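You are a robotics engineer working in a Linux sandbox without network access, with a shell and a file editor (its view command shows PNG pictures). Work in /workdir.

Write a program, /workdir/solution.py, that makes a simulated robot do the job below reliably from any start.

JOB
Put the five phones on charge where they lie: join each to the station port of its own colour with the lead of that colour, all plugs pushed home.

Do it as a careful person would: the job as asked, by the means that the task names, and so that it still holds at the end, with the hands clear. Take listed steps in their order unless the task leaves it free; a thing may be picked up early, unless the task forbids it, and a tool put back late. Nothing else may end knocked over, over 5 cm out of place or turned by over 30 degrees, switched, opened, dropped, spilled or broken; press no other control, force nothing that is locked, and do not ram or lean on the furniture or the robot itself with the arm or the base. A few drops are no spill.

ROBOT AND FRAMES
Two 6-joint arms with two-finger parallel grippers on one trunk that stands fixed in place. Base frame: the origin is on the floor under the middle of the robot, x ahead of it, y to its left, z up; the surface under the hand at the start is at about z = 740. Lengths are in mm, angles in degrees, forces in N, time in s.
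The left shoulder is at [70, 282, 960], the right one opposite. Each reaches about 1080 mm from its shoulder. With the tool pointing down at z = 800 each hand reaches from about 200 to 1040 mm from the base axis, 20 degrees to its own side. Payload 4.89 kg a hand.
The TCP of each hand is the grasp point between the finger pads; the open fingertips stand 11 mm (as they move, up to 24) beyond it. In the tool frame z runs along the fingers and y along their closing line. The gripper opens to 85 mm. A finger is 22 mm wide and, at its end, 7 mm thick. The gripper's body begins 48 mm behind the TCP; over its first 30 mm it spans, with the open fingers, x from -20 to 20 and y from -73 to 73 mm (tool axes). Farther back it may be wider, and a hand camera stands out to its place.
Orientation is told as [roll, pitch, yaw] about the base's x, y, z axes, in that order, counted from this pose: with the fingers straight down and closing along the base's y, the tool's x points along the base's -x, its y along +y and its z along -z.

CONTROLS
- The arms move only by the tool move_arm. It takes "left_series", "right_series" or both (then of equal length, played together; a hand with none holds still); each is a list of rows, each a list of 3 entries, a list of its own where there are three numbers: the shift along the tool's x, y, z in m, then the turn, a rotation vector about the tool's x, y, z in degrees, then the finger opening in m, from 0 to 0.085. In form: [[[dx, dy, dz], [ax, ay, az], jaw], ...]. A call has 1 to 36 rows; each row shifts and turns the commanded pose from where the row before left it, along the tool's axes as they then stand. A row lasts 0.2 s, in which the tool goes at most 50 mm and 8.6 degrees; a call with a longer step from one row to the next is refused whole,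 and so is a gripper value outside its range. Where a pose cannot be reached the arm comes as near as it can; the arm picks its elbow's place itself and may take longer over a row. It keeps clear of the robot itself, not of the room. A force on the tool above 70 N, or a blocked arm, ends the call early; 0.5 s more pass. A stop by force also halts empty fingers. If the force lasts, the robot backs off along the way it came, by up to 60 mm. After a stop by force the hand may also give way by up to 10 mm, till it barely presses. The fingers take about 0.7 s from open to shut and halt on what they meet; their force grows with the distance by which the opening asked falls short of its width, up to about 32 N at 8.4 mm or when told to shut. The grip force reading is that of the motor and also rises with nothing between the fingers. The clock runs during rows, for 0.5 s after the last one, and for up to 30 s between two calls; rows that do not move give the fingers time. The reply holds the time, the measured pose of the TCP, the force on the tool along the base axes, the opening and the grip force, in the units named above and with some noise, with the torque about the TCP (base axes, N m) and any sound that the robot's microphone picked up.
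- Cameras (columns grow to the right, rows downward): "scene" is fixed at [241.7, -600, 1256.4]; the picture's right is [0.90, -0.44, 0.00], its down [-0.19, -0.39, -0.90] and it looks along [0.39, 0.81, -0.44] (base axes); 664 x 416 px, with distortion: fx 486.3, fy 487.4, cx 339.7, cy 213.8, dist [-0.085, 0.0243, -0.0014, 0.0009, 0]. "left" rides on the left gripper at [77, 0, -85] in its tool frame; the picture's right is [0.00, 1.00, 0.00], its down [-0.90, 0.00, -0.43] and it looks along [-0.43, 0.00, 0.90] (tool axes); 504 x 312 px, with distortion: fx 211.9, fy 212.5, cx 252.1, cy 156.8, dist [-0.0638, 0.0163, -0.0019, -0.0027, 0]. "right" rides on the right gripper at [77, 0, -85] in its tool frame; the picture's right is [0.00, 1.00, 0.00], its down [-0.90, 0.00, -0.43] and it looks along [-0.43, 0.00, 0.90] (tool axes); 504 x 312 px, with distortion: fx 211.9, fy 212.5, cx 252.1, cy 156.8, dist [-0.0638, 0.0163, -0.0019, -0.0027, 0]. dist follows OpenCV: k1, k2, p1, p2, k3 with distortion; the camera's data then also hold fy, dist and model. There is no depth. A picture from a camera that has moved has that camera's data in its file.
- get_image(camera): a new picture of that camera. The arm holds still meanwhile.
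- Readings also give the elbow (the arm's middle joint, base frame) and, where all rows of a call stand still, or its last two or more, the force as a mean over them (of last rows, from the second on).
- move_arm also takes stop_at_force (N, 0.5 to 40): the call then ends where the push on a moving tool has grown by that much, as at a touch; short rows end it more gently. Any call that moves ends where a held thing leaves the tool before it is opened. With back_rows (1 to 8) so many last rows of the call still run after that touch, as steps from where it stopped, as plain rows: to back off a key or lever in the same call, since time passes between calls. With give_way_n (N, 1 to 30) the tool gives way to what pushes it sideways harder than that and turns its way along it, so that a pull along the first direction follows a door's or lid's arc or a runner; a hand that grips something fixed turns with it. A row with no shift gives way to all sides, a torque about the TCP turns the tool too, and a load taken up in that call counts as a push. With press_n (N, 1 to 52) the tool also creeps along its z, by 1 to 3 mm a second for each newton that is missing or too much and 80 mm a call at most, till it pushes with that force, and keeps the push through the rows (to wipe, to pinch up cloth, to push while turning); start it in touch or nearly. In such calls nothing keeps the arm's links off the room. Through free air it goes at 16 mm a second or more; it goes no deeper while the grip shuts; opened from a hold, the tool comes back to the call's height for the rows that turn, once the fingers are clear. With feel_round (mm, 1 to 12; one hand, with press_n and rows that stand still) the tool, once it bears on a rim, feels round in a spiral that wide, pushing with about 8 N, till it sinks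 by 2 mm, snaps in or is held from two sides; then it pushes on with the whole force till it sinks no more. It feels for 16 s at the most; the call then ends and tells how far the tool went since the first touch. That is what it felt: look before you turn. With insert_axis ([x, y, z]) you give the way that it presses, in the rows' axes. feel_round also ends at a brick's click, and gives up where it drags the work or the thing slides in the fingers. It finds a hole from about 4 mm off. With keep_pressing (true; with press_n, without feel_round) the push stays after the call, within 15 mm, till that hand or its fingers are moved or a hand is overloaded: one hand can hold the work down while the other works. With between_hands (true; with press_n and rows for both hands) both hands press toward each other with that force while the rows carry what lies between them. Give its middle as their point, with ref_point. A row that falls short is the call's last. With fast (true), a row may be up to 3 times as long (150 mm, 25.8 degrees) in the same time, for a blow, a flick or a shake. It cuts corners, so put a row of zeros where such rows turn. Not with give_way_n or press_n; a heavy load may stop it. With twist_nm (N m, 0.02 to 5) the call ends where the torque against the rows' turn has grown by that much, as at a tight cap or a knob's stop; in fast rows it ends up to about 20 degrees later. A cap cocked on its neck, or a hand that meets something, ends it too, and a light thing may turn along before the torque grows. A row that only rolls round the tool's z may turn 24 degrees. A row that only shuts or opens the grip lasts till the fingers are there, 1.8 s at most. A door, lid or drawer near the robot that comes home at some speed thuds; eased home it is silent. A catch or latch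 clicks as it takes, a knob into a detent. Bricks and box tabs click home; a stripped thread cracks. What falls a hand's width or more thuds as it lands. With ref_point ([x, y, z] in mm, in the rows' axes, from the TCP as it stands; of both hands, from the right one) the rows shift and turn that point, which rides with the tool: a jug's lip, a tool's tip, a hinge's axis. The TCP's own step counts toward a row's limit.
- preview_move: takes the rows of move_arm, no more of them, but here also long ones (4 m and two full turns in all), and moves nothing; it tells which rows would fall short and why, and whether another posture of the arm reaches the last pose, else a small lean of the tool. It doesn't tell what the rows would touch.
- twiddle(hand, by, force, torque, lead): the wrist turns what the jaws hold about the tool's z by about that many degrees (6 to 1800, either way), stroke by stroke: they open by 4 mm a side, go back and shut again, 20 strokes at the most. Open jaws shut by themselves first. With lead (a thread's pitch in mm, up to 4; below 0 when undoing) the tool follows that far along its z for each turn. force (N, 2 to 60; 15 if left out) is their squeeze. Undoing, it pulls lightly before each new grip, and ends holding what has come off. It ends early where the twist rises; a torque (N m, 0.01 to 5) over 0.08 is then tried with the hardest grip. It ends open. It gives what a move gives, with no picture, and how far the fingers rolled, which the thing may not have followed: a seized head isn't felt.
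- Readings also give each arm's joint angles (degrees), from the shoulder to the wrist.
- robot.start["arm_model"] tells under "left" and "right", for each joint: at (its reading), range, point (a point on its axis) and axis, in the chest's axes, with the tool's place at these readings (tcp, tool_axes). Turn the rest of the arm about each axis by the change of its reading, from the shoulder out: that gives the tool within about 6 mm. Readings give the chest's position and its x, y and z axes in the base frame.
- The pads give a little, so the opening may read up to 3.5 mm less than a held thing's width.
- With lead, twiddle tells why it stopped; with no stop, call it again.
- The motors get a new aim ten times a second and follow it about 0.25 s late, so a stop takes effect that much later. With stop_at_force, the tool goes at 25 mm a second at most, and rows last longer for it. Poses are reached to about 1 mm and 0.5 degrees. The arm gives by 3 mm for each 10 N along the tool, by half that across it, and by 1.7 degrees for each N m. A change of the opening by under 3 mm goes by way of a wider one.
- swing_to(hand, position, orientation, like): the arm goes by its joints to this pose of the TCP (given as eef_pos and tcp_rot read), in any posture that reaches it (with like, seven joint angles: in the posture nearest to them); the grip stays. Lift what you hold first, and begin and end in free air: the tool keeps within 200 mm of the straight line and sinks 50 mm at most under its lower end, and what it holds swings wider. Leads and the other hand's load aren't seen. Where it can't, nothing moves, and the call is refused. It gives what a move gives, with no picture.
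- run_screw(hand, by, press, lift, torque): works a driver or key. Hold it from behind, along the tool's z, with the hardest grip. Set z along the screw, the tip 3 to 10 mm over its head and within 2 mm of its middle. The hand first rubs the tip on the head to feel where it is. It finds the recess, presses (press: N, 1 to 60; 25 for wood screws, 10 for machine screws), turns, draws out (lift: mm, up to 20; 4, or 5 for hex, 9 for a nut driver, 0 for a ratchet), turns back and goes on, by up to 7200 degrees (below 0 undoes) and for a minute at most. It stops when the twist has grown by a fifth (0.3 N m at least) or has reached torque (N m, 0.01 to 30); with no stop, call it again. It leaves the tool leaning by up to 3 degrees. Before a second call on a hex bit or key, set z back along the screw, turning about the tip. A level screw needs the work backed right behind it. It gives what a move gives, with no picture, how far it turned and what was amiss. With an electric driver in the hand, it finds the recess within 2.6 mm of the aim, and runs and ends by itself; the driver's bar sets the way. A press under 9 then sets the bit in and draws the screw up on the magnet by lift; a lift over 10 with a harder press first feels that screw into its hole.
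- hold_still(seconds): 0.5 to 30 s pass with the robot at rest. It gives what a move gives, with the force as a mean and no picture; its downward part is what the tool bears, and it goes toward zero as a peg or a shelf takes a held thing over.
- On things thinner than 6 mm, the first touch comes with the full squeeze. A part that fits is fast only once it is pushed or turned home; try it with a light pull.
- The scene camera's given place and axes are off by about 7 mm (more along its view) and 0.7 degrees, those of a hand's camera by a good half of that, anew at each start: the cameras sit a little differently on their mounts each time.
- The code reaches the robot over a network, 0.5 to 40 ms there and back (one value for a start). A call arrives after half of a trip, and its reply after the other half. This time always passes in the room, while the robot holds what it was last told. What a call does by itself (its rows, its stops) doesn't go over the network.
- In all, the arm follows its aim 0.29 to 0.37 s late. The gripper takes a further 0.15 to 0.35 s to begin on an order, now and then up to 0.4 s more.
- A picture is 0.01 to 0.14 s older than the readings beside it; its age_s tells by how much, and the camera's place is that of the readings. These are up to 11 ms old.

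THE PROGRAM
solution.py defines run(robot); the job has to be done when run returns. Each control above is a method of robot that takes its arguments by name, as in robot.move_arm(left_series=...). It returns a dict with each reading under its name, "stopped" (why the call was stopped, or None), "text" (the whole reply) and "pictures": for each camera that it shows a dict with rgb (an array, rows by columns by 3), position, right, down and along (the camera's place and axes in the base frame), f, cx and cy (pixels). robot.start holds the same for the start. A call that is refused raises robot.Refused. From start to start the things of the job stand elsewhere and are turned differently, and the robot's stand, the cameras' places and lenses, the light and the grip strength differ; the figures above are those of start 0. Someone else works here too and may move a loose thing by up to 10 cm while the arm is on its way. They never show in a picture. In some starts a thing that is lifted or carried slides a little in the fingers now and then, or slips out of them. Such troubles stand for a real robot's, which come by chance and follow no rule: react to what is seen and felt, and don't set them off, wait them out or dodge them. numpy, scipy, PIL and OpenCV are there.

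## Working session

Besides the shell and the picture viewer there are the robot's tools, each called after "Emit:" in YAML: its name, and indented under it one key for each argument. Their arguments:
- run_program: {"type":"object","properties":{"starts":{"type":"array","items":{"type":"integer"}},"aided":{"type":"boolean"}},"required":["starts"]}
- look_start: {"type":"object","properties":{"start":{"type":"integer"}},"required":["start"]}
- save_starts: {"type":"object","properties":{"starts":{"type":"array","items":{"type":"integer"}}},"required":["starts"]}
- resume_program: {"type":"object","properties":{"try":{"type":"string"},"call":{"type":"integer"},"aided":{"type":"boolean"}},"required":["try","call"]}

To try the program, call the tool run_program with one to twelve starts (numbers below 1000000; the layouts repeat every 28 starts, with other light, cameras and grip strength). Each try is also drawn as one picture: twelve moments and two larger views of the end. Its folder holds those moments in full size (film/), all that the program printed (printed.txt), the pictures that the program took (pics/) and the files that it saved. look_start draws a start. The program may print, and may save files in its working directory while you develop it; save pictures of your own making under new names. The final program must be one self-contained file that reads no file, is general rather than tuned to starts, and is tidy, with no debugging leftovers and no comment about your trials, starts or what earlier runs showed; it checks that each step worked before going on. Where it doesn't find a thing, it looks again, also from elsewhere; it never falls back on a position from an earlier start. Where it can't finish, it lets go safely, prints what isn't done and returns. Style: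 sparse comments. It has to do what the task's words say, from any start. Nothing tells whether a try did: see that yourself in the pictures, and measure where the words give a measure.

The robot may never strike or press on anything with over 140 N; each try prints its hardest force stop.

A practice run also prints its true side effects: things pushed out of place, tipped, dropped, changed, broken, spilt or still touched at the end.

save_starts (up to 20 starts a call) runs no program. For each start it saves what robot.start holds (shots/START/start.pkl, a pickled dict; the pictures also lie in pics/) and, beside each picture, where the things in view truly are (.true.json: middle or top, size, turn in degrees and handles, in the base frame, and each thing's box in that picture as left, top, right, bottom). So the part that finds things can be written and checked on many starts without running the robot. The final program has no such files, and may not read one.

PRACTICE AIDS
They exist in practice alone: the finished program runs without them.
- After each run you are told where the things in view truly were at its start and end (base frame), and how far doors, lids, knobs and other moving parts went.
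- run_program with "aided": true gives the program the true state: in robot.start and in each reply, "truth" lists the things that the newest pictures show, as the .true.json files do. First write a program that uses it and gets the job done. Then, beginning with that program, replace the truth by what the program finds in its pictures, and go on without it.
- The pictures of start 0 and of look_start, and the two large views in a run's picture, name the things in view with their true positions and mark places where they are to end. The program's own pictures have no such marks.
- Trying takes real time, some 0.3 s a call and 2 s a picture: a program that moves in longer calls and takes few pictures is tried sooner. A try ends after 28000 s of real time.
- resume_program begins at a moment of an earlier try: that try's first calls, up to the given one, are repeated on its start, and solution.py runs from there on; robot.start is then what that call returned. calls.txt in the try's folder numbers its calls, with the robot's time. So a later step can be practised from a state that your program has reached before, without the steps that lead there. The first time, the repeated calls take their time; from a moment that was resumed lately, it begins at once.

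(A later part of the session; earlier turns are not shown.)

```bash
cd /workdir && cat src/e_grasp.py
```

```text
FINGER_HALF, FINGER_THICKNESS, FINGER_REACH = 11.0, 7.0, 24.0
GRIP_BEHIND = {"wide": 8.0, "small": 3.5}
GRIP_LEANS = {"wide": (10, 15), "small": (4, 10, 15)}
STEEPEST = 24.0


class Grasp:
    """A way to take a plug: lean of the tool, how far the fingers stay behind the body's front, room beside it."""

    def __init__(self, plug, lean, behind, room, reverse=False, fit_to_insert=False):
        self.plug, self.options = plug, (lean, behind, room, reverse, fit_to_insert)
        self.fit_to_insert = fit_to_insert and abs(plug.pitch) < STEEPEST
        self.pitch = plug.pitch if self.fit_to_insert else 0.0
        roll = np.radians(plug.roll)
        self.span = plug.shape.width * abs(np.cos(roll)) + plug.shape.thickness * abs(np.sin(roll))
        self.opening = self.span + 2 * room
        self.axes = tool_axes(plug.heading + 180 * reverse, lean + self.pitch)
        self.flat = turn("z", plug.heading)
        self.frame = self.flat @ turn("y", -self.pitch)
        corners = np.array([[x, 0, FINGER_REACH] for x in (-FINGER_HALF, FINGER_HALF)]) @ self.axes.T
        ahead, _, heights = (corners @ self.frame).T
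        front = plug.shape.length / 2 * np.cos(np.radians(plug.pitch - self.pitch)) - behind
        self.stretch = (front - np.ptp(ahead), front)
        self.position = plug.middle + self.frame @ [front - ahead.max(), 0, -4.5 - heights.min()]
        self.position[2] = max(self.position[2], TABLE_Z + 0.8 - corners[:, 2].min())

    def renewed(self, plug):
        return Grasp(plug, *self.options)

    def above(self, distance):
        return self.position - self.axes[:, 2] * distance

    def clearance(self, station):
        points = gripper_points(self.opening) @ self.axes.T
        return min(station.clearance(self.above(distance) + points) for distance in (0, 12, 24, 36))

    def clutter(self, view, station):
        """Area (mm2) of lead that lies where the fingers go down and shut, in a view from straight above."""
        plug = self.plug
        along = np.arange(self.stretch[0] - 1.5, self.stretch[1] + 1.5, 0.5)
        side = np.arange(-self.opening / 2 - FINGER_THICKNESS - 0.5, self.opening / 2 + FINGER_THICKNESS + 0.6, 0.5)
        grid = plug.middle + along[:, None, None] * self.flat[:, 0] + side[None, :, None] * self.flat[:, 1]
        foreign = sum(view.sample(view.mask(colour), grid) for colour in HUES if colour != plug.colour)
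        own = view.sample(view.mask(plug.colour), grid) * (np.abs(side) > self.span / 2 + 2.5)
        return float((((foreign + own) > 0.6) & ~station.hides(view, grid)).sum() * 0.25)


def plan_grasp(arm, plug, view, station):
    """The best grasp and the clutter in its way. One that is not fit to insert only serves to lay the plug better."""
    choices = []
    for reverse in (False, True):
        if not arm.can_turn(plug.middle, wrap(plug.heading + 180 * reverse)):
            continue
        for room in (4.5, 2.5):
            for lean in () if reverse else GRIP_LEANS.get(plug.kind, ()):
                for more in (0, 3):
                    grasp = Grasp(plug, lean, GRIP_BEHIND[plug.kind] + more, room, fit_to_insert=True)
                    choices.append((0.1 * lean + 0.3 * more + (room < 4), grasp))
            for lean in (0, 15, 30, 42, -15):
                for behind in (2, -8, 10, 16, plug.shape.length + 1):
                    cost = 14 + 0.1 * abs(lean) + 0.35 * abs(behind - 2) + (room < 4) + 2 * reverse
                    choices.append((cost, Grasp(plug, lean, behind, room, reverse)))
    best = (np.inf, None, 0.0)
    for cost, grasp in sorted(choices, key=lambda choice: choice[0]):
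        if cost >= best[0]:
            break
        if not all(arm.reaches(grasp.above(height), grasp.axes) for height in (0, 85)):
            continue
        clutter = grasp.clutter(view, station)
        if cost + 1.5 * clutter < best[0] and grasp.clearance(station) > 2.0:
            best = (cost + 1.5 * clutter, grasp, clutter)
    return best[1:]


def measure_plug(views, guess):
    """A plug's pose from two views, or None. It may lie flat, rest on its nose or lie on a cable."""
    plug = fit_plug(views, guess, LOOSE)
    log("close", plug, "over %.1f" % (plug.over_table if plug else 0))  #DBG
    if plug is None or plug.misfit > 0.12 or plug.over_table < -5.0:
        return None
    if plug.over_table > 2.0 or abs(plug.roll) > 15:
        return plug
    flat = lying(plug.colour, plug.kind, plug.middle, plug.heading)
    if abs(plug.pitch) < 5.5 or plug.middle[2] < flat.middle[2] + 0.3:
        return fit_plug(views, flat, FLAT, (0.5,))
    plug = flat.shifted([0, 0, 0, 0, -plug.pitch, 0])
    plug.middle[2] -= plug.over_table
    return plug


def seating_gap(view, home):
    """How far a plug stands out from its seated place, or None if it is not in its slot."""
    shape = home.shape
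    widest = shape.nose + (1 if home.kind == "wide" else 20)
    strips = np.array([[[x, sign * (shape.width / 2 - 2), shape.thickness / 2] for sign in (-1, 0, 1)]
                       for x in np.arange(-shape.length / 2 - widest - 5, shape.length / 2 - 6, 0.5)])
    filled = view.sample(view.mask(home.colour), home.points(strips)).min(1) > 0.4
    runs = np.flatnonzero(np.convolve(filled, np.ones(20), "valid") > 17)
    if not len(runs):
        return None
    guess = home.shifted([strips[runs[0], 0, 0] + 1.5 + shape.length / 2, 0, 0, 0, 0, 0])
    plug = fit_plug([view], guess, (5, 2, 0, 0, 0, 0), rear_only=True)
    if plug is None:
        return None
    offset = (plug.middle - home.middle) @ home.axes
    log("    gap", home.colour, home.kind, offset, "%.3f" % plug.misfit)  #DBG
    return -offset[0] if -offset[0] < widest and abs(offset[1]) < 3.5 else None


class Hold:
    """A plug's pose in the tool frame; it is sound if known well enough to find a slot."""

    def __init__(self, arm, plug, sound):
        self.arm, self.key, self.shape, self.sound = arm, (plug.colour, plug.kind), plug.shape, sound
        self.middle, self.axes = arm.axes.T @ (plug.middle - arm.position), arm.axes.T @ plug.axes
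        self.width = arm.width
        self.forward = abs(wrap(yaw_of(arm.axes) - plug.heading)) < 90

    def plug(self):
        return Plug(*self.key, self.arm.position + self.arm.axes @ self.middle, self.arm.axes @ self.axes)

    def pose(self, middle, heading):
        """The hand's pose that brings the plug there, level."""
        axes = turn("z", heading) @ self.axes.T
        return middle - axes @ self.middle, axes

    def lost(self):
        return self.arm.width < (self.width - 2.5 if self.width > 7 else EMPTY)
```

```bash
cd /workdir && cat src/f_job.py
```

```text
HANGING, SAG = 345.0, 0.35
# A lead let down along this path (distance, height of the held plug) comes to lie stretched out.
LAYING = ((50, HANGING), (60, 290), (120, 230), (200, 140), (245, 75))
# In the station's frame, from a lead's port: where it touches down, the way it is laid, the line it lies along.
LANE_END, LANE_HEADING = (-300.0, 100.0), -20.0
LANE = np.array([[0, 0], [-140, -15], [-205, 20], [-270, 115]], float)
SIDINGS = {"left": (-385.0, -20.0), "right": (-385.0, -370.0)}


def plan_leads(lying, aside, blockers, harm):
    """The steps that may come first, as (cost of the best order that begins so, colour, into its lane or aside)."""
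    @lru_cache(None)
    def steps(lying, aside):
        found = []
        for colour in sorted(lying):
            rest = lying - {colour}
            lifting = sum(harm.get((other, colour), 0) for other in rest)
            found.append((lifting + 40 * len(blockers[colour] & rest) + cheapest(rest, aside), colour, True))
            if len(aside) < 3:
                found.append((lifting + 8 + 2 * len(aside) + cheapest(rest, aside + (colour,)), colour, False))
        for k, colour in enumerate(aside):
            cost = 10 * (len(aside) - 1 - k) + 40 * len(blockers[colour] & lying)
            found.append((cost + cheapest(lying, aside[:k] + aside[k + 1:]), colour, True))
        return found

    def cheapest(lying, aside):
        return min(steps(lying, aside), default=(0,))[0]

    return steps(frozenset(lying), tuple(aside))


class Job:
    def __init__(self, robot):
        self.robot = robot
        self.arms = {side: Arm(robot, side) for side in HANDS}
        self.parked = set()
        self.station = None
        self.last_seen = {}
        self.aside = {}
        self.setbacks = dict.fromkeys(HUES, 0)

    # Moving about

    def park(self, arm):
        if arm.side not in self.parked:
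            rest = [500, arm.sign * 400, TABLE_Z + 290]
            arm.follow([(self.risen(arm, 210), None), (rest, tool_axes())], jaw=OPEN, step=48)
            self.parked.add(arm.side)

    def risen(self, arm, height):
        return arm.aim + UP * max(0.0, TABLE_Z + height - arm.aim[2])

    def use(self, side):
        for other in self.arms.values():
            if other.side != side:
                self.park(other)
        self.parked.discard(side)
        return self.arms[side]

    def arm_for(self, *places):
        """The arm that has less far to reach; the one at work keeps a small preference."""
        def reach(side):
            arm = self.arms[side]
            beyond = arm.sign * places[0][1] < 25 - CROSSING
            farthest = max(norm((place - arm.shoulder)[:2]) for place in places)
            return farthest + 40 * (side in self.parked) + 1000 * beyond
        return self.use(min(HANDS, key=reach))

    def fly(self, arm, position, axes, jaw=None):
        """Goes to a pose, keeping the fingers above phones and leads on the way."""
        height = TABLE_Z + 125
        poses = [(position, axes)]
        if position[2] < height:
            poses.insert(0, (np.array([position[0], position[1], height]), axes))
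        if arm.aim[2] < height - 3:
            poses.insert(0, (self.risen(arm, 125), None))
        return arm.follow(poses, jaw=jaw, step=45, rest=1) and norm(arm.position - position) < 6

    def look_down(self, arm, place, height, lean=-11):
        axes = tool_axes(self.station.heading, lean)
        self.fly(arm, np.array([place[0], place[1], TABLE_Z + height]) - axes @ CAMERA_PLACE, axes, jaw=OPEN)
        return arm.look()

    # Finding things

    def find_station(self):
        for arm in self.arms.values():
            arm.camera.white = measure_white(View(self.robot.start["pictures"][arm.side], arm.camera))
        plates, views = {}, []
        for x, y, z, lean in ((580, 220, 960, 32), (520, 320, 1000, 25), (640, 160, 930, 38)):
            for arm in self.arms.values():
                arm.move([x, 60 + arm.sign * y, z], tool_axes(0, lean), rest=1)
                views.append(arm.look())
            plates = find_plates(views)
            if len(plates) == len(HUES):
                break
        log("plates", plates)  #DBG
        if not plates:
            return False
        low, high = (pick(place[1] for place in plates.values()) for pick in (min, max))
        self.arms["left"].wall = high + WALL_BEYOND_PORTS
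        divide = float(np.clip(30.0, low + 150, high - 150))
        views, found, slots = {side: [] for side in HANDS}, {}, {}
        for shift in (0, 35, -35):
            for side, span in (("left", (divide, high + 55)), ("right", (low, divide))):
                views[side] += tour(self.use(side), plates, np.add(span, shift))
                found[side] = survey(self.arms[side].camera, views[side], plates)
            for key in {*found["left"], *found["right"]}:
                places, counts = zip(*(seen[key] for seen in found.values() if key in seen))
                slots[key] = np.average(places, 0, np.square(counts))
            if all(found.values()) and len(slots) == 2 * len(HUES):
                break
        for (_, kind), place in slots.items():
            place[2] = TABLE_Z + SLOT_RISE[kind]
        ports = [place[1] for (_, kind), place in slots.items() if kind == "wide"]
        if all(found.values()) and len(ports) >= 2:
            self.station = Station(slots)
            self.arms["left"].wall = max(ports) + WALL_BEYOND_PORTS
        return self.station is not None

    def refind_phone(self, key):
        station, slot = self.station, self.station.slots[key]
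        arm = self.arm_for(slot)
        for yaw, lean in ((0, 32), (20, 24), (-20, 24)):
            self.fly(arm, *viewpoint(slot - UP * 12, 190, station.heading + yaw, lean), jaw=OPEN)
            view = arm.look()
            pixel = find_slot(view, *key, slot, station.across, (5, 5))
            if pixel is not None:
                place = view.at_height(pixel, slot[2])
            else:
                place = find_phone([view], key[0], slot, station.across)
            log("phone", key, slot, place)  #DBG
            if place is not None:
                change = station.local(place) - station.local(slot)
                if abs(change[0]) > 1.2 or abs(change[1]) > 0.5:
                    station.slots[key] = place
                return

    def settle_phone(self, key):
        """Eases a phone that juts out of its cradle back against the stop."""
        station, slot = self.station, self.station.slots[key]
        if station.standing_out(key) > 2.5:
            arm, home = self.arm_for(slot), slot + station.inward * station.standing_out(key)
            grip = UP * (FINGER_REACH - 5) - station.inward * FINGER_HALF
            start = slot + grip - station.inward * 10
            if self.fly(arm, start, tool_axes(station.heading), jaw=0):
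                arm.move(home + grip + station.inward, step=2.5, stop_at_force=6)
                arm.move(start, step=10)
                station.slots[key] = home
            self.refind_phone(key)

    def map_leads(self, colours):
        """The points that each lead covers in front of the station, and how the leads lie over each other."""
        station = self.station
        middle = station.at(-185, 30, 3)
        view = self.look_down(self.arm_for(middle), middle, 380, -9)
        grid = plane_grid(middle, station.inward, station.across, (174, 400), 1.5)
        free, points, harm = ~station.hides(view, grid), {}, {}
        for colour in colours:
            mask = view.sample(view.mask(colour), grid) * free
            labels, _ = ndimage.label(mask > 0.25, np.ones((3, 3)))
            lead = np.isin(labels, np.flatnonzero(np.bincount(labels.ravel())[1:] > 20) + 1)
            points[colour] = station.local(grid[lead])[:, :2]
            blur = ndimage.gaussian_filter(mask, 4)
            if blur.max() > 0.45:
                self.last_seen[colour, "wide"] = grid[np.unravel_index(blur.argmax(), blur.shape)]
        for first, second in combinations(colours, 2):
            touching = points[first][cKDTree(points[second]).query(points[first])[0] < 6]
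            if len(touching):
                place = station.at(*touching.mean(0))
                view = self.look_down(self.arm_for(place), place, 190, -16)
                harm.update(find_crossings(view, (first, second), place, station))
        return points, harm

    def locate(self, key, destination):
        """Gives the arm, the plug and a view of it from straight above, or None."""
        station, (colour, kind) = self.station, key
        port = station.local(station.slots[colour, "wide"])[1]
        stops = [(station.at(-110, port + 40), 260), (station.at(-280, port + 40), 260)]
        stops += [(station.at(x, y), 280) for x in (-90, -320) for y in (-200, 20, 240)]
        ends = [(colour, end) for end in (kind, "wide", "cable", "small") if (colour, end) not in station.seated]
        stops = [(self.last_seen[end], 205) for end in ends if end in self.last_seen] + stops
        find, close_looks = find_cable if kind == "cable" else find_plugs, []
        while stops and len(close_looks) < 8:
            place, height = stops.pop(0)
            place = place - station.inward * max(0.0, station.local(place)[0] + 25)
            if height < 250:
                if any(norm((place - earlier)[:2]) < 12 for earlier in close_looks):
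                    continue
                close_looks.append(place)
            arm = self.arm_for(place, destination)
            view = self.look_down(arm, place, height)
            plugs = find(view, colour, place + station.inward * 0.1 * height, (0.6 * height, 1.1 * height), station)
            self.last_seen.update({(colour, plug.kind): plug.middle for plug in plugs.values()})
            if kind in plugs:
                middle = plugs[kind].middle
                if height < 250 and norm((middle - place)[:2]) < (25 if station.among_loops(place) else 50):
                    return arm, plugs[kind], view
                stops.insert(0, (middle, 205))
            elif height > 250:
                stops = [(plug.middle, 205) for plug in plugs.values()] + stops
        return None

    def gaps(self, keys):
        """Looks down on these slots, two at a time: how far each plug stands out, or None if it is not there."""
        station, gaps = self.station, {}
        keys = sorted(keys, key=lambda key: station.slots[key][1])
        while keys:
            near = [key for key in keys if norm(station.slots[key] - station.slots[keys[0]]) < 90]
            place = station.at(-55, np.mean([station.local(station.slots[key])[1] for key in near]))
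            view = self.look_down(self.arm_for(place), place, 235, 10)
            gaps.update({key: seating_gap(view, station.seated_plug(key)) for key in near})
            keys = [key for key in keys if key not in near]
        return gaps

    # Handling plugs

    def take(self, arm, grasp, overhead):
        """Looks again from close by and takes the plug; gives the hold, or None."""
        station, plug = self.station, grasp.plug
        height = 85 if station.among_loops(plug.middle) else 38
        if not self.fly(arm, grasp.above(height), grasp.axes, jaw=60):
            return None
        if plug.kind == "cable":
            return Hold(arm, plug, False) if self.close_on(arm, grasp, height) else None
        plug = measure_plug([overhead, arm.look()], plug)
        if plug is None:
            return None
        grasp = grasp.renewed(plug)
        if grasp.clearance(station) < 1.0 or not self.close_on(arm, grasp, height):
            return None
        # The pads square the plug up; its height, pitch and lengthwise place stay as they lay.
        side = arm.axes[:, 1] * np.sign(arm.axes[:, 1] @ grasp.flat[:, 1])
        ahead = grasp.frame[:, 0] - side * (grasp.frame[:, 0] @ side)
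        ahead /= norm(ahead)
        middle = plug.middle - side * ((plug.middle - arm.position) @ side)
        held = Plug(plug.colour, plug.kind, middle, np.stack([ahead, side, np.cross(ahead, side)], 1))
        sound = grasp.fit_to_insert and abs(arm.width - plug.shape.width - 0.6) < 1.6
        sound = sound and arm.position[2] - grasp.position[2] < 2.2
        if sound:
            seen = fit_plug([arm.look()], held, (3, 1, 0, 0, 0, 0), (0.8, 0.5))
            log("in hand", (seen.middle - held.middle) @ held.axes, seen.misfit)  #DBG
            if seen is not None and seen.misfit < 0.1:
                offset = (seen.middle - held.middle) @ held.axes
                sound = abs(offset[0]) < 3.0 and abs(offset[1]) < 2.0
                held = held.shifted([0, 0.6 * offset[1], 0, 0, 0, 0])
        return Hold(arm, held, sound)

    def close_on(self, arm, grasp, height):
        """Narrows the fingers at this height, comes down gently and grips; says whether they hold something."""
        above = grasp.above(height)
        arm.follow([(above, grasp.axes)] * 3 + [(grasp.above(20), None)], jaw=grasp.opening, step=12, rest=2)
        arm.move(grasp.position, step=6, stop_at_force=4)
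        if arm.stopped:
            arm.move(arm.aim + UP * 0.4)
        short = arm.position[2] - grasp.position[2]
        if 0.7 < short < 1.8 and not arm.stopped:
            arm.move(arm.aim - UP * 0.8, step=6, stop_at_force=4)
        if short < 4.0:
            arm.grip(0, 3)
            log("gripped %.1f short %.1f" % (arm.width, arm.position[2] - grasp.position[2]))  #DBG
            if EMPTY < arm.width < grasp.plug.shape.width + 2.5:
                return True
        self.let_go(arm, max(grasp.opening, arm.width + 4), height)
        return False

    def take_seated(self, key, gap):
        plug = self.station.seated_plug(key).shifted([-gap, 0, 0, 0, 0, 0])
        arm, grasp = self.arm_for(plug.middle), Grasp(plug, GRIP_LEANS[key[1]][0], GRIP_BEHIND[key[1]] + 2, 3.5)
        if self.fly(arm, grasp.above(60), grasp.axes, jaw=grasp.opening) and self.close_on(arm, grasp, 60):
            return Hold(arm, plug, False)
        return None

    def let_go(self, arm, opening, rise=45):
        arm.grip(opening, 2)
        arm.move(arm.aim - arm.aim_axes[:, 2] * rise, step=15)

    def abandon(self, arm):
        """Opens the fingers; whatever they may still hold is first set down in front of the station."""
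        if arm.width > EMPTY:
            x, y, _ = self.station.local(arm.aim)
            arm.move(self.station.at(min(x, -110), y, arm.aim[2] - TABLE_Z), step=10)
            arm.move(self.station.at(min(x, -110), y, FINGER_REACH + 4), step=10, stop_at_force=3)
        self.let_go(arm, arm.width + 14, 30)

    def put_down(self, hold, place, heading):
        arm, rest = hold.arm, lying(*hold.key, place, heading).middle
        position, axes = hold.pose(rest, heading)
        position[2] = max(position[2], TABLE_Z + 0.8 - (gripper_points(arm.width) @ axes.T)[:, 2].min())
        arm.move(position + UP * 12, axes, step=20)
        arm.move(position, step=5, stop_at_force=3)
        self.let_go(arm, hold.shape.width + 10)
        self.last_seen[hold.key] = rest

    def hang_and_lay(self, hold, end, heading):
        """Lifts the whole lead clear and lets it down stretched out, its free plug first, at end."""
        arm, station = hold.arm, self.station
        other = (hold.key[0], OTHER_END[hold.key[1]])
        x, y, _ = station.local(self.last_seen.get(other, hold.plug().middle))
        top = station.at(np.clip(x, -360, -110), y, HANGING)
        arm.follow([(arm.aim - arm.aim_axes[:, 2] * 15, None), hold.pose(top, hold.plug().heading)], step=25)
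        if hold.lost():
            return False
        path = [hold.pose(end + turn("z", heading) @ [along, 0, height], heading) for along, height in LAYING]
        arm.glide(*path[0])
        self.last_seen[other] = end + station.inward * 30
        if not hold.lost():
            arm.follow(path[1:], step=22)
        return not hold.lost()

    def swing_round(self, hold, goal, heading):
        """Carries the second plug of a lead over whatever is plugged in already, turning it as it goes."""
        arm, station = hold.arm, self.station
        plug, height = hold.plug(), SLOT_RISE["small"] + 28
        x, y, _ = station.local(plug.middle)
        half_turned = heading + 0.6 * (wrap(plug.heading - station.heading) - wrap(heading - station.heading))
        poses = [(arm.aim - arm.aim_axes[:, 2] * 15, None),
                 hold.pose(station.at(min(x + 45, -95), y, height), half_turned),
                 hold.pose(station.at(min(goal[0], -95), goal[1], height), heading),
                 hold.pose(station.at(*goal, height), heading)]
        arm.follow(poses, step=20)
        return not hold.lost()

    def push(self, hold, newtons, seconds, far_enough, **options):
        """Pushes the plug toward its slot till the force is there; gives the depth of its nose."""
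        arm, station = hold.arm, self.station

        def depth():
            return (hold.plug().points([hold.shape.tip, 0, 0]) - station.slots[hold.key]) @ station.inward

        for _ in range(4):
            before = depth()
            arm.press(station.inward, newtons, seconds, **options)
            log("    nose", (hold.plug().points([hold.shape.tip, 0, 0]) - station.slots[hold.key]) @ station.axes)  #DBG
            if options or -arm.force @ station.inward > 0.75 * newtons or not before + 0.4 < depth() < far_enough:
                break
        return depth()

    def insert(self, hold):
        """Pushes the plug home. A light first push tells whether its nose has found the slot, a snap that it is in."""
        arm, station, shape = hold.arm, self.station, hold.shape
        mouth = station.slots[hold.key] + UP * SAG
        position, axes = hold.pose(mouth - station.inward * (shape.tip + 2), station.heading)
        arm.move(position - station.inward * 12, axes, step=15)
        log("before insert")  #DBG
        for feel in ({}, {"feel_round": 4}):
            arm.move(position, axes, step=3, rest=2)
            for _ in range(2):
                miss = (arm.position - position) @ station.axes * [0, 1, 1]
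                if norm(miss) < 0.6:
                    break
                arm.move(arm.aim - station.axes @ miss * 0.7, step=4, rest=1)
            snaps = arm.snaps
            depth = self.push(hold, 7, 1.4, 2.0) if not hold.lost() else 0.0
            if feel and depth < 1.6 and not hold.lost():
                depth = self.push(hold, 12, 1.2, 2.0, **feel)
            if depth > 1.6 or arm.snaps > snaps:
                for newtons in (15, 19):
                    depth = self.push(hold, newtons, 1.6, shape.nose + 4)
                    if arm.snaps > snaps:
                        self.let_go(arm, shape.width + 8)
                        station.seated.add(hold.key)
                        self.setbacks[hold.key[0]] = 0
                        return True
            arm.move(arm.aim - station.inward * (max(depth, 0) + 8), step=3, rest=1)
            if hold.lost():
                break
        arm.move(arm.aim - station.inward * 15, step=8)
        return False

    # The job

    def pick(self, key, destination, most_clutter):
        found = self.locate(key, destination)
        if found is None:
            return None
        arm, plug, view = found
        grasp, clutter = plan_grasp(arm, plug, view, self.station)
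        log("grasp", plug, grasp and grasp.options, clutter)  #DBG
        return self.take(arm, grasp, view) if grasp is not None and clutter <= most_clutter else None

    def choose_lead(self, loose):
        """The loose lead to handle next, and whether it goes into its lane or aside."""
        station = self.station
        lying = [colour for colour in loose if colour not in self.aside]
        points, harm = self.map_leads(lying) if lying else ({}, {})
        line = np.vstack([np.linspace(a, b, 20) for a, b in zip(LANE, LANE[1:])])
        blockers = {}
        for colour in loose:
            lane = cKDTree(line + station.local(station.slots[colour, "wide"])[:2])
            blockers[colour] = {other for other in lying if (lane.query(points[other])[0] < 32).sum() > 8}
        steps = plan_leads(lying, [colour for colour in self.aside if colour in loose], blockers, harm)
        log("blockers", {c: b - {c} for c, b in blockers.items()}, "harm", {k: round(v) for k, v in harm.items()}, "cost", round(min(steps)[0]))  #DBG
        return min(steps, key=lambda step: step[0] + 7 * self.setbacks[step[1]] - 0.5 * step[2])[1:]

    def lay_in_lane(self, hold):
        """Lays a lead out from its port and plugs it in there, or else leaves the plug ready for a better grip."""
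        station = self.station
        port = station.local(station.slots[hold.key])[1]
        if self.hang_and_lay(hold, station.at(LANE_END[0], port + LANE_END[1]), station.heading + LANE_HEADING):
            if not (hold.sound and self.insert(hold)) and not hold.lost():
                self.put_down(hold, station.at(-75, port), station.heading)

    def lay_aside(self, hold):
        """Lays a lead along the table's edge, three to a row; each reaches out beyond those under it."""
        station, side = self.station, hold.arm.side
        spot = max([0] + [taken + 1 for where, taken in self.aside.values() if where == side])
        x, y = np.add(SIDINGS[side], [60 * (spot // 3 % 2), 60 * (spot % 3)])
        if self.hang_and_lay(hold, station.at(x, y), station.heading + 90):
            self.put_down(hold, station.at(x, y + (245 if hold.key[1] == "cable" else 300)), station.heading + 90)
            self.aside[hold.key[0]] = side, spot

    def start_lead(self, loose):
        """Plugs one more lead into the station, or clears the way for that."""
        colour, into_lane = self.choose_lead(loose)
        port, setbacks = self.station.slots[colour, "wide"], self.setbacks[colour]
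        log("=== start", colour, into_lane, setbacks, "t %.0f" % max(a.reply["clock"] for a in self.arms.values()))  #DBG
        # Where the wide plug is hard to take, the lead is straightened out by its small plug or its cable.
        kind = ("cable", "wide", "small", "wide")[setbacks % 4] if setbacks else "wide"
        hold = self.pick((colour, kind), port, 6 + 6 * setbacks)
        self.aside.pop(colour, None)
        if hold is None or into_lane or kind != "wide":
            self.setbacks[colour] += 1
        if hold is not None and into_lane and kind == "wide" and hold.forward:
            self.lay_in_lane(hold)
        elif hold is not None:
            self.lay_aside(hold)
        return colour, hold

    def finish_lead(self, key):
        """Plugs in the free end of a lead whose other end is seated."""
        station, colour = self.station, key[0]
        log("=== finish", key, self.setbacks[colour], "t %.0f" % max(a.reply["clock"] for a in self.arms.values()))  #DBG
        setbacks = self.setbacks[colour]
        self.setbacks[colour] += 1
        if key[1] == "small":
            if setbacks >= 3:
                return colour, self.start_over(colour)
            self.refind_phone(key)
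            self.settle_phone(key)
        slot = station.local(station.slots[key])
        hold = self.pick(key, station.slots[key], 4 + 10 * setbacks)
        if hold is None:
            return colour, None
        if hold.sound and self.swing_round(hold, (slot[0] - hold.shape.tip - 24, slot[1]), station.heading):
            if self.insert(hold):
                return colour, hold
        if not hold.lost():
            side = 1 if key[1] == "small" else -1
            anchor = station.local(station.slots[colour, OTHER_END[key[1]]])[1]
            x, y = (-245, 60) if setbacks % 2 else (-215, 85)
            place, heading = (x, anchor + y * side), station.heading + 90 * side
            if self.swing_round(hold, place, heading):
                self.put_down(hold, station.at(*place), heading)
        return colour, hold

    def start_over(self, colour):
        """Unplugs a lead from the station and lays it out anew."""
        key = (colour, "wide")
        hold = self.take_seated(key, 0.0)
        if hold is not None:
            self.station.seated.discard(key)
            hold.arm.move(hold.arm.aim - self.station.inward * 35, step=3)
            self.last_seen.pop((colour, "small"), None)
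            self.lay_in_lane(hold)
        return hold

    def inspect(self, keys, popped=False):
        """Checks these slots, pushes home what stands out; says whether all was well."""
        station, well = self.station, True
        for key, gap in self.gaps(keys).items():
            if gap is None:
                # A plug that has snapped in counts as out only after a pop, or if it is seen lying elsewhere.
                if key in station.seated and (popped or self.locate(key, station.slots[key])):
                    station.seated.discard(key)
                    well = False
                continue
            station.seated.add(key)
            if gap > 1.8:
                well = False
                hold = self.take_seated(key, gap)
                if hold is None:
                    station.seated.discard(key)
                else:
                    self.push(hold, 15, 2.0, hold.shape.nose + 4)
                    self.let_go(hold.arm, hold.shape.width + 8)
        return well

    def order(self):
        """From left to right, but a lead that spans another's slots waits for it and comes to lie over it."""
        slots = self.station.slots
        spans = {colour: sorted(self.station.local(slots[colour, kind])[1] for kind in SHAPES)
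                 for colour in HUES if all((colour, kind) in slots for kind in SHAPES)}
        return sorted(spans, key=lambda colour: -spans[colour][0])

    def plug_all(self):
        station, order = self.station, self.order()
        for colour in order:
            self.settle_phone((colour, "small"))
        pops, rounds = 0, dict.fromkeys(order, 0)
        for _ in range(80):
            if max(a.reply["clock"] for a in self.arms.values()) > 2500: return  #DBG
            colours = [colour for colour in order if rounds[colour] < 16]
            missing = [(colour, kind) for colour in colours for kind in SHAPES if (colour, kind) not in station.seated]
            loose = [colour for colour in colours if all((colour, kind) in missing for kind in SHAPES)]
            if not missing:
                if self.inspect(station.seated):
                    return
                continue
            colour, hold = self.start_lead(loose) if loose else self.finish_lead(missing[0])
            rounds[colour] += 1
            if hold is not None and hold.key not in station.seated and hold.arm.jaw == 0:
                log("LOST", hold.key)  #DBG
                self.abandon(hold.arm)
                place = self.last_seen[hold.key] = hold.plug().middle
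                if hold.key in station.slots and norm((place - station.slots[hold.key])[:2]) < 50:
                    self.inspect([hold.key])
            if sum(arm.pops for arm in self.arms.values()) > pops:
                pops = sum(arm.pops for arm in self.arms.values())
                self.inspect(station.seated, popped=True)

    def finish(self):
        """Sets down what a hand may still hold and takes both hands clear."""
        for arm in self.arms.values():
            if arm.jaw == 0:
                self.abandon(arm)
            self.park(arm)


def run(robot):
    job = Job(robot)
    try:
        if job.find_station():
            job.plug_all()
    except Exception as trouble:
        print(f"Could not go on: {trouble}")
        import traceback; traceback.print_exc()  #DBG
    finally:  #DBG
        dump()  #DBG
    job.finish()
    seated = job.station.seated if job.station else set()
    missing = [f"{kind} {colour} plug" for colour in HUES for kind in SHAPES if (colour, kind) not in seated]
    print("Not plugged in: " + ", ".join(missing) if missing else "All five phones are on charge.")
```

```bash
cd /workdir && sed -n 240,310p runs/019_start31/log.txt | cut -c1-200; echo; grep -n -A48 "=== finish ('orange'" runs/019_start28/log.txt | cut -c1-200
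```

```text
blockers {'red': set(), 'green': {'red'}} harm {} cost 0
=== start red True 2 t 280
  l 8 rows  -> [609.1 267.4 847.9] [-0.1, 10.5, 0.0] F[-0.1 -0.1  1. ] w85.2 t282.8  
  shot 41 left 
    spot <red small [592.  309.8 744.2] h92.5 p0.0 r0.0 m0.015>
  l 5 rows  -> [652.7 310.9 845.2] [0.0, 11.0, 0.0] F[ 1.1 -0.5 -0.3] w85.2 t285.4  
  shot 42 left 
    spot <red small [591.9 310.1 744.2] h91.6 p0.0 r0.0 m0.011>
grasp <red small [591.9 310.1 744.2] h91.6 p0.0 r0.0 m0.011> (42, -8, 2.5, False, False) 22.25
  l 9 rows  -> [ 699.3   74.  1022. ] [-0.1, 8.8, 0.0] F[ 0.  -0.6 -0.2] w85.2 t290.4  
  shot 43 left 
blockers {'red': set(), 'green': {'red'}} harm {} cost 0
=== start red True 3 t 290
  l 7 rows  -> [809.3 171.1 842.8] [0.3, 10.8, -0.1] F[0.  0.2 0. ] w85.2 t292.9  
  shot 44 left 
    spot <red wide [747.1 169.2 744.2] h6.8 p0.0 r0.0 m0.009>
grasp <red wide [747.1 169.2 744.2] h6.8 p0.0 r0.0 m0.009> (10, 8.0, 4.5, False, True) 0.0
  l 7 rows  -> [733.7 164.5 804.4] [-0.1, -9.9, 6.6] F[0.  0.2 0. ] w59.8 t295.6  
  shot 45 left 
close <red wide [747.  169.2 745.4] h6.5 p-6.5 r-0.1 m0.010> over 0.0
  l 7 rows  -> [737.5 168.7 788.4] [-0.1, -3.6, 6.7] F[-0.32  0.04 -0.26] w25.3 t298.1  
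  l 4 rows {'stop_at_force': 4} -> [739.9 169.4 767. ] [-0.1, -3.6, 6.7] F[-0.4  0.9  0.3] w25.3 t299.5  
  l 3 rows  -> [740.  169.4 767.1] [-0.1, -3.6, 6.7] F[ 0.12 -0.04  0.3 ] w16.5 t301.2  
gripped 16.5 short -0.4
  shot 46 left 
in hand [ 1.11  0.19 -0.  ] 0.013011585896548356
  l 17 rows  -> [ 582.3  308.2 1106.4] [0.1, -10.0, 6.8] F[-0.3 -0.7  0.2] w16.5 t305.4  
  l 14 rows  -> [ 558.8  254.  1106. ] [0.0, -10.1, -19.9] F[ 0.   0.5 -0.6] w16.5 t308.9  
  l 17 rows  -> [741.9 188.5 836. ] [0.0, -10.2, -19.9] F[ 0.   0.6 -0.4] w16.5 t313.0  
  l 4 rows  -> [774.1 167.8 792.9] [-0.2, -10.4, 0.1] F[-0.2  0.4  0.8] w16.5 t314.4  
before insert
  l 7 rows  -> [786.7 166.7 794.4] [-0.1, -9.9, 0.0] F[-0.09  0.29 -0.22] w16.5 t316.5  
  l 2 rows  -> [786.6 167.5 793.3] [-0.1, -9.9, 0.0] F[0.1 1.  0.3] w16.5 t317.5  
  l 7 rows {'press_n': 7} -> [791.6 167.4 793. ] [0.0, -9.6, 0.1] F[-3.56  0.67 -0.71] w16.5 t319.6  
    nose [ 2.9  -0.52 -0.06]
  l 8 rows {'press_n': 15} -> [797.4 167.8 793.3] [0.0, -9.3, 0.0] F[-8.54  0.59 -0.52] w16.5 t321.8  heard: snap
    nose [ 8.59 -0.17  0.08]
  l 8 rows {'press_n': 15} -> [797.7 167.7 793.4] [0.0, -9.2, 0.0] F[-14.21   1.36   1.58] w16.5 t324.1  
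    nose [ 8.85 -0.27  0.13]
  l 2 rows  -> [797.7 167.7 793.5] [0.0, -9.1, 0.0] F[-0.52 -0.01  0.04] w23.7 t325.9  
  l 4 rows  -> [795.4 167.2 837.6] [-0.2, -10.1, 0.1] F[-0.5 -0.3 -0.7] w23.7 t327.4  
blockers {'green': set()} harm {} cost 0
=== start green True 0 t 327
  l 11 rows  -> [497.8 324.3 845.9] [-0.1, 10.4, -0.1] F[-0.3  0.5 -0.2] w85.2 t330.3  
  shot 47 left 
    spot <green wide [436.7 323.6 744.2] h95.9 p0.0 r0.0 m0.011>
grasp <green wide [436.7 323.6 744.2] h95.9 p0.0 r0.0 m0.011> (10, 8.0, 4.5, False, True) 0.0
  l 18 rows  -> [439.8 307.6 799.4] [-0.2, -9.9, 96.0] F[ 0.5  0.1 -0.7] w60.2 t335.1  
  shot 48 left 
close <green wide [436.4 323.5 745.8] h95.7 p-8.6 r0.1 m0.019> over -0.0
  l 8 rows  -> [436.8 316.7 785. ] [-0.3, -1.7, 95.5] F[ 0.06  0.07 -0.41] w24.1 t337.8  
  l 4 rows {'stop_at_force': 4} -> [437.1 316.9 765.8] [-0.3, -1.7, 95.5] F[-0.7  0.1 -0.3] w24.1 t339.2  
  l 3 rows  -> [437.  316.9 765.7] [-0.3, -1.7, 95.5] F[ 0.02  0.18 -0.22] w16.5 t340.9  
gripped 16.5 short -2.4
  shot 49 left 
in hand [0.15 0.33 0.  ] 0.016355211352822398
  l 19 rows  -> [ 465.8   12.1 1104. ] [-0.2, -10.0, 95.5] F[ 0.2  0.8 -0.7] w16.5 t345.6  
  l 25 rows  -> [ 557.2  130.7 1103.6] [-0.2, -10.3, -19.8] F[-1.   0.5  0.2] w16.5 t351.3  
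  l 17 rows  -> [741.1  62.5 835.6] [-0.2, -10.4, -19.8] F[-0.4 -0.1 -0.4] w16.5 t355.4  
  l 4 rows  -> [775.   45.2 791.6] [0.1, -10.3, -0.2] F[-0.2 -0.3 -0.1] w16.5 t356.8  
before insert
  l 6 rows  -> [786.1  44.  791.4] [0.1, -10.3, -0.2] F[-0.01 -0.02  0.28] w16.5 t358.7  
  l 7 rows {'press_n': 7} -> [791.3  43.9 791.4] [0.1, -10.1, -0.3] F[-3.32  0.41 -0.2 ] w16.5 t360.7  
    nose [ 3.3  -0.27  0.59]
  l 8 rows {'press_n': 15} -> [797.2  43.7 791.5] [0.2, -9.8, -0.3] F[-9.11  0.79  0.92] w16.5 t362.9  heard: snap
    nose [ 9.1  -0.43  0.53]
  l 8 rows {'press_n': 15} -> [797.6  43.7 791.7] [0.2, -9.5, -0.3] F[-14.2    1.88   2.49] w16.5 t365.2  
    nose [ 9.4  -0.43  0.56]
  l 2 rows  -> [797.5  43.7 791.8] [0.1, -9.5, -0.3] F[-0.05  0.15 -0.09] w23.0 t367.1  
  l 3 rows  -> [794.3  43.1 836.4] [-0.1, -10.5, 0.2] F[0.  0.5 0. ] w23.4 t368.3  
=== finish ('yellow', 'small') 0 t 368

385:=== finish ('orange', 'small') 0 t 459
386-  l 10 rows  -> [ 499.7  400.8 1028.9] [-0.3, -0.6, -0.4] F[ 0.9 -0.3  0.2] w85.3 t461.9  
387-  r 9 rows  -> [ 661.5 -140.3  867.1] [0.2, -32.2, -0.4] F[ 0.  -0.5  0.3] w85.1 t464.3  
388-  shot 58 right 
389-phone ('orange', 'small') [ 710.38 -142.73  809.  ] [ 709.38 -142.69  809.  ]
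390-  r 8 rows  -> [510.7  20.6 847. ] [0.0, 10.6, 0.0] F[ 0.1 -1.  -0.9] w85.1 t466.6  
391-  shot 59 right 
392-    spot <orange small [470.2  47.2 744.2] h121.2 p0.0 r0.0 m0.016>
393-grasp <orange small [470.2  47.2 744.2] h121.2 p0.0 r0.0 m0.016> (4, 3.5, 4.5, False, True) 0.0
394-  r 21 rows  -> [475.   38.6 803.1] [0.0, -3.9, 120.9] F[-0.3  0.   0. ] w60.3 t472.0  
395-  shot 60 right 
396-close <orange small [469.8  46.4 747. ] h119.9 p-8.1 r-3.2 m0.024> over 1.3
397-  r 8 rows  -> [471.1  45.  785.6] [-0.3, 4.2, 120.0] F[-0.12  0.03  0.02] w21.1 t474.7  
398-  r 4 rows {'stop_at_force': 4} -> [471.9  43.5 765.8] [-0.2, 4.2, 120.0] F[1.3 1.3 0. ] w21.1 t476.1  
399-  r 3 rows  -> [471.9  43.5 765.7] [-0.2, 4.2, 120.0] F[-0.26  0.04  0.01] w12.9 t478.0  
400-gripped 12.9 short -0.5
401-  shot 61 right 
402-in hand [ 1.25  0.25 -0.  ] 0.015753678129310153
403-  r 22 rows  -> [ 663.6 -143.3  854.7] [0.0, -3.9, -0.2] F[-0.2 -0.1  0. ] w12.9 t483.2  
404-  r 2 rows  -> [ 672.9 -143.4  827.8] [0.0, -3.9, -0.2] F[-0.4  0.3 -0.3] w12.9 t484.2  
405-before insert
406-  r 6 rows  -> [ 684.9 -143.   827.8] [0.0, -3.8, -0.1] F[-1.53  0.19 -1.23] w12.9 t486.1  
407-  r 2 rows  -> [ 685.1 -143.2  828.4] [0.0, -3.8, -0.1] F[-3.3  0.6 -1.2] w12.9 t487.1  
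408-  r 2 rows  -> [ 685.1 -142.6  829.1] [-0.1, -3.8, -0.2] F[-2.2 -1.5 -1. ] w12.9 t488.1  
409-  r 7 rows {'press_n': 7} -> [ 686.  -142.7  828.6] [-0.1, -3.5, -0.1] F[-5.34 -0.35 -1.14] w12.9 t490.2  
410-    nose [-0.63  0.1  -0.15]
411-  r 4 rows  -> [ 680.2 -142.4  829.3] [0.2, -4.1, -0.2] F[ 0.6  0.1 -0.7] w12.9 t491.6  
412-  r 4 rows  -> [ 684.5 -142.7  828.7] [0.2, -4.0, 0.3] F[-0.45  0.03 -1.14] w12.9 t493.1  
413-  r 7 rows {'press_n': 7} -> [ 686.9 -142.7  827.5] [-0.1, -3.5, 0.4] F[-5.36 -0.16 -1.21] w12.9 t495.1  
414-    nose [ 0.27  0.31 -1.25]
415-  r 6 rows {'press_n': 12, 'feel_round': 4} -> [ 691.  -143.6  827. ] [3.1, -3.2, 0.1] F[-7.84  0.88  0.6 ] w12.3 t504.0 stopped in row 6 (right hand): it sank and bears again, or is held from two
416-    nose [ 4.26  0.46 -1.83]
417-  r 8 rows {'press_n': 15} -> [ 691.6 -143.2  827.6] [3.0, -2.6, 0.1] F[-13.4   -1.18   4.  ] w12.3 t506.2  
418-    nose [ 4.65  0.83 -1.48]
419-  r 2 rows  -> [ 691.5 -143.2  827.6] [3.0, -2.6, 0.1] F[-0.37 -0.1   0.02] w19.7 t508.1  
420-  r 4 rows  -> [ 693.4 -145.5  871.7] [3.2, -3.3, 0.1] F[0.2 0.1 0.1] w19.7 t509.5  
421-=== finish ('blue', 'small') 0 t 510
422-  r 5 rows  -> [661.6 -19.1 866.9] [0.3, -32.4, -0.1] F[ 0.2  0.4 -0.8] w85.2 t511.1  
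423-  shot 62 right 
424-phone ('blue', 'small') [710.03 -18.42 809.  ] [709.2  -18.78 809.  ]
425-  r 8 rows  -> [ 510.5 -104.6  846.6] [-0.1, 10.8, 0.1] F[ 0.5  1.1 -0.3] w85.2 t513.4  
426-  shot 63 right 
427-    spot <blue small [463.8 -78.2 744.2] h125.2 p0.0 r0.0 m0.010>
428-grasp <blue small [463.8 -78.2 744.2] h125.2 p0.0 r0.0 m0.010> (4, 3.5, 4.5, False, True) 0.0
429-  r 21 rows  -> [471.7 -85.8 804.1] [-0.1, -3.9, 125.1] F[-0.5 -0.4 -0.1] w59.8 t519.0  
430-  shot 64 right 
431-close <blue small [463.5 -79.  747.2] h124.9 p-3.2 r-2.7 m0.024> over 2.3
432-  r 7 rows  -> [468.6 -84.  787.5] [0.0, -0.8, 125.0] F[ 0.06  0.11 -0.18] w21.1 t521.5  
433-  r 4 rows {'stop_at_force': 4} -> [466.9 -83.3 766.9] [0.0, -0.8, 125.1] F[-0.2 -0.3 -0.3] w21.1 t523.0  
```

```bash
cd /workdir && cat src/c_arm.py; cat src/a_head.py | head -80
```

```text
CAMERA_PLACE, CAMERA_WAY = np.array([77.0, 0.0, -85.0]), np.array([-0.43, 0.0, 0.903])
# The wrist lies behind the TCP, beside the plane of the arm's links, at the end of one short link.
WRIST_BACK, WRIST_OFFSET, WRIST_LINK = 242.0, 134.0, 100.0
ARM_SPAN, FOREARM_ROOM = 804.0, 67.0
CROSSING = 175.0
OPEN, EMPTY = 85.0, 0.7


def fingertip_reach(opening):
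    return float(np.interp(opening, [0, 15, 30, 50, 70, 85], [24.0, 24.0, 23.5, 21.0, 16.5, 11.0]))


def gripper_points(opening):
    """Points on the outside of fingers, links, palm and camera, in the tool frame."""
    half, tip = opening / 2, fingertip_reach(opening)
    points = []
    for rise in np.arange(0.0, 112.0, 4.0):
        depth = np.interp(rise, [35, 40, 56, 61, 96, 100], [11, 13.5, 13.5, 19.5, 19.5, 38])
        side = np.interp(rise, [6, 9, 34, 40, 87, 100], [half + 7, half + 11, half + 11, half + 20, 61 + half / 4, 55])
        points += [[x, sign * y, tip - rise] for x in (-depth, 0, depth) for sign in (-1, 1)
                   for y in np.linspace(half, side, 2 + int((side - half) // 8))]
    points += [[x, y, -77] for x in (-55, -42, 60, 80, 102) for y in (-18, 0, 18)]
    return np.array(points)


def between(first, second, share):
    """A pose on the way from one to the other; the wrist turns through its middle, not through its end stop."""
    swivel = yaw_of(second[1]) - yaw_of(first[1])
    rest = Rotation.from_matrix((turn("z", swivel) @ first[1]).T @ second[1]).as_rotvec()
    axes = turn("z", share * swivel) @ first[1] @ Rotation.from_rotvec(share * rest).as_matrix()
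    return first[0] + share * (second[0] - first[0]), axes


class Arm:
    """One hand, moved by poses in the base frame (mm)."""

    def __init__(self, robot, side):
        self.robot, self.side, self.camera = robot, side, Camera()
        self.sign = 1 if side == "left" else -1
        self.shoulder = np.add(robot.start["arm_model"][side]["point"][0], robot.start["chest position"])
        self.snaps = self.pops = 0
        self.wall = np.inf
        self.read(robot.start)
        self.jaw = OPEN
        self.aim, self.aim_axes, self.doubt = self.position, self.axes, 0.1

    def read(self, reply):
        self.reply, self.stopped = reply, reply.get("stopped")
        self.position = np.array(reply[self.side + "_eef_pos"], float)
        self.axes = turn("xyz", reply[self.side + "_tcp_rot"]) @ tool_axes()
        self.force = np.array(reply.get(self.side + "_mean force") or reply[self.side + "_force"], float)
        self.width = float(reply[self.side + "_width"])
        self.listen(reply)

    def listen(self, reply):
        heard = " ".join(line for line in reply["text"].splitlines() if line.startswith("heard"))
        self.snaps += heard.count("snap")
        self.pops += heard.count("pop")

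    def bearing(self, place):
        x, y, _ = place - self.shoulder
        return np.degrees(np.arctan2(y, x) + self.sign * np.arcsin(min(1.0, WRIST_OFFSET / np.hypot(x, y))))

    def can_turn(self, place, yaw):
        """Whether the wrist's last joint allows this yaw over this place."""
        return abs(yaw) < 176 and abs(yaw - self.bearing(place)) < 166

    def forearm_end(self, position, axes):
        wrist = position - axes[:, 2] * WRIST_BACK
        side = turn("z", self.bearing(wrist))[:, 1]
        link = np.cross(axes[:, 2], side)
        end = wrist - link / norm(link) * WRIST_LINK
        return end - side * ((end - self.shoulder) @ side)

    def within_reach(self, position, axes):
        """The nearest place that the arm reaches while it keeps clear of the wall and of the other, parked arm."""
        position = np.array(position, float)
        position[1] = self.sign * max(self.sign * position[1], -CROSSING)
        for _ in range(4):
            position[1] -= max(0.0, self.forearm_end(position, axes)[1] + FOREARM_ROOM - self.wall)
            way = (self.shoulder - position) * [1, 1, 0]
            position += way / norm(way) * max(0.0, norm(self.forearm_end(position, axes) - self.shoulder) - ARM_SPAN)
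        return position

    def reaches(self, position, axes):
        return norm(self.within_reach(position, axes) - position) < 0.5

    def play(self, rows, **options):
        """Runs rows and keeps track of the commanded pose, from which the next rows count."""
        self.read(self.robot.move_arm(**{self.side + "_series": rows}, **options))
        log("  %s %d rows %s -> %s %s F%s w%.1f t%.1f %s %s" % (self.side[0], len(rows), {k: v for k, v in options.items() if k != "insert_axis"} or "", self.position, self.reply[self.side + "_tcp_rot"], self.force, self.width, self.reply["clock"], (self.stopped or "")[:75], extra(self.reply)))  #DBG
        if self.stopped or "press_n" in options or "give_way_n" in options:
            self.aim, self.aim_axes, self.doubt = self.position, self.axes, 3.0
            return
        for shift, twist, _ in rows:
            self.aim = self.aim + self.aim_axes @ shift * 1000
            self.aim_axes = self.aim_axes @ Rotation.from_rotvec(twist, degrees=True).as_matrix()
        if norm(self.position - self.aim) > 8:
            self.doubt = 9.0
        elif norm(self.force) > 2.5:
            return
        gain = self.doubt / (self.doubt + 1)
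        self.aim = self.aim + gain * (self.position - self.aim)
        error = Rotation.from_matrix(self.aim_axes.T @ self.axes).as_rotvec()
        self.aim_axes = self.aim_axes @ Rotation.from_rotvec(gain * error).as_matrix()
        self.doubt = gain + 0.02

    def still(self, count):
        return [[[0.0] * 3, [0.0] * 3, self.jaw / 1000] for _ in range(count)]

    def rows_through(self, poses, step):
        rows, now = [], (self.aim, self.aim_axes)
        for position, axes in poses:
            axes = now[1] if axes is None else axes
            start, goal = now, (self.within_reach(position, axes), axes)
            angle = 4 * norm(Rotation.from_matrix(start[1].T @ between(start, goal, 0.25)[1]).as_rotvec(degrees=True))
            count = int(np.ceil(max(norm(goal[0] - start[0]) / step, angle / min(7.5, 0.4 * step + 2), 1e-6)))
            for k in range(count):
                then = between(start, goal, (k + 1) / count)
                twist = Rotation.from_matrix(now[1].T @ then[1]).as_rotvec(degrees=True)
                rows.append([(now[1].T @ (then[0] - now[0]) / 1000).tolist(), twist.tolist(), self.jaw / 1000])
                now = then
        return rows

    def follow(self, poses, jaw=None, step=40.0, rest=0, **options):
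        """Goes through (position, axes) poses in straight lines; says whether nothing stopped it."""
        if jaw is not None:
            self.jaw = min(float(jaw), OPEN)
        rows = self.rows_through(poses, step) + self.still(rest)
        for k in range(0, len(rows), 36):
            self.play(rows[k:k + 36], **options)
            if self.stopped:
                return False
        return True

    def move(self, position, axes=None, **options):
        return self.follow([(position, axes)], **options)

    def glide(self, position, axes):
        """Starts and ends softly, so that a hanging lead does not swing."""
        start = (self.aim, self.aim_axes)
        count = int(max(14, norm(position - self.aim) / 20, abs(yaw_of(axes) - yaw_of(self.aim_axes)) / 4.5))
        shares = 0.5 - 0.5 * np.cos(np.linspace(0, np.pi, count + 1)[1:])
        return self.follow([between(start, (position, axes), share) for share in shares])

    def grip(self, jaw, rest=3):
        self.jaw = min(float(jaw), OPEN)
        self.play(self.still(rest))

    def press(self, way, newtons, seconds, **options):
        way = (self.aim_axes.T @ way).tolist()
        self.play(self.still(round(seconds / 0.2)), press_n=newtons, insert_axis=way, **options)

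    def look(self):
        reply = self.robot.get_image(camera=self.side)
        self.listen(reply)
        record(self, reply["pictures"][self.side], reply)  #DBG
        return View(reply["pictures"][self.side], self.camera)


def viewpoint(target, distance, yaw=0.0, lean=0.0, roll=0.0):
    """The hand's pose from which its camera looks straight at target."""
    axes = tool_axes(yaw, lean, roll)
    return target - axes @ (CAMERA_WAY * distance + CAMERA_PLACE), axes
"""Puts five phones on charge: each lead goes from the station port to the phone of its colour."""
from functools import lru_cache
from itertools import combinations, permutations

import cv2
import numpy as np
from scipy import ndimage
from scipy.optimize import least_squares
from scipy.spatial import cKDTree
from scipy.spatial.transform import Rotation

HANDS = ("left", "right")
# Hue, its spread and the full saturation of each colour.
HUES = {"red": (-2, 13, 0.75), "orange": (25.5, 12, 0.75), "yellow": (50, 13, 0.75),
        "green": (133, 29, 0.52), "blue": (222, 18, 0.75)}
TABLE_Z = 740.0
UP = np.array([0.0, 0.0, 1.0])

# The station, in mm: colour plates with their slots, and the phones on top.
PLATE_SIZE = (38.0, 30.5)
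PHONE_WIDTH, PHONE_THICKNESS, PHONE_OVERHANG = 76.0, 14.0, 10.0
SLOT_RISE = {"wide": 32.0, "small": 69.0}
SLOT_SIZE = {"wide": (15.3, 7.7), "small": (11.7, 5.5)}
WALL_BEYOND_PORTS = 302.0


def turn(axes, degrees):
    return Rotation.from_euler(axes, degrees, degrees=True).as_matrix()


def tool_axes(yaw=0.0, lean=0.0, roll=0.0):
    """Fingers down, leaning forward by lean and sideways by roll, then turned by yaw."""
    return turn("yxz", [-lean, roll, yaw]) @ np.diag([-1.0, 1.0, -1.0])


def yaw_of(axes):
    return float(np.degrees(np.arctan2(-axes[0, 1], axes[1, 1])))


def wrap(degrees):
    return (degrees + 180.0) % 360.0 - 180.0


def norm(vector):
    return float(np.linalg.norm(vector))


class Camera:
    """What is learnt about a hand camera: its white point and the error of its mount."""

    def __init__(self):
        self.white = None
        self.mount = np.zeros(6)


class View:
    """One picture with its geometry and a soft mask for each colour."""

    def __init__(self, picture, camera):
        self.picture, self.camera = picture, camera
        self.rgb = np.asarray(picture["rgb"], np.float32)
        left, _, right = np.linalg.svd(np.array([picture[k] for k in ("right", "down", "along")], float).T)
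        self.given_axes = left @ right
        self.given_origin = np.array(picture["position"], float)
        self.masks = {}
        self.hsv = None
        self.remount(camera.mount)

    def remount(self, mount):
        self.origin = self.given_origin + self.given_axes @ mount[:3]
        self.axes = self.given_axes @ Rotation.from_rotvec(np.radians(mount[3:6])).as_matrix()

    def project(self, points):
        p = self.picture
        local = (np.asarray(points, float) - self.origin) @ self.axes
        depth = np.maximum(local[..., 2], 1.0)
        x, y = np.clip(local[..., 0] / depth, -3, 3), np.clip(local[..., 1] / depth, -3, 3)
        k1, k2, p1, p2, k3 = p.get("dist", np.zeros(5))
        r = x * x + y * y
```

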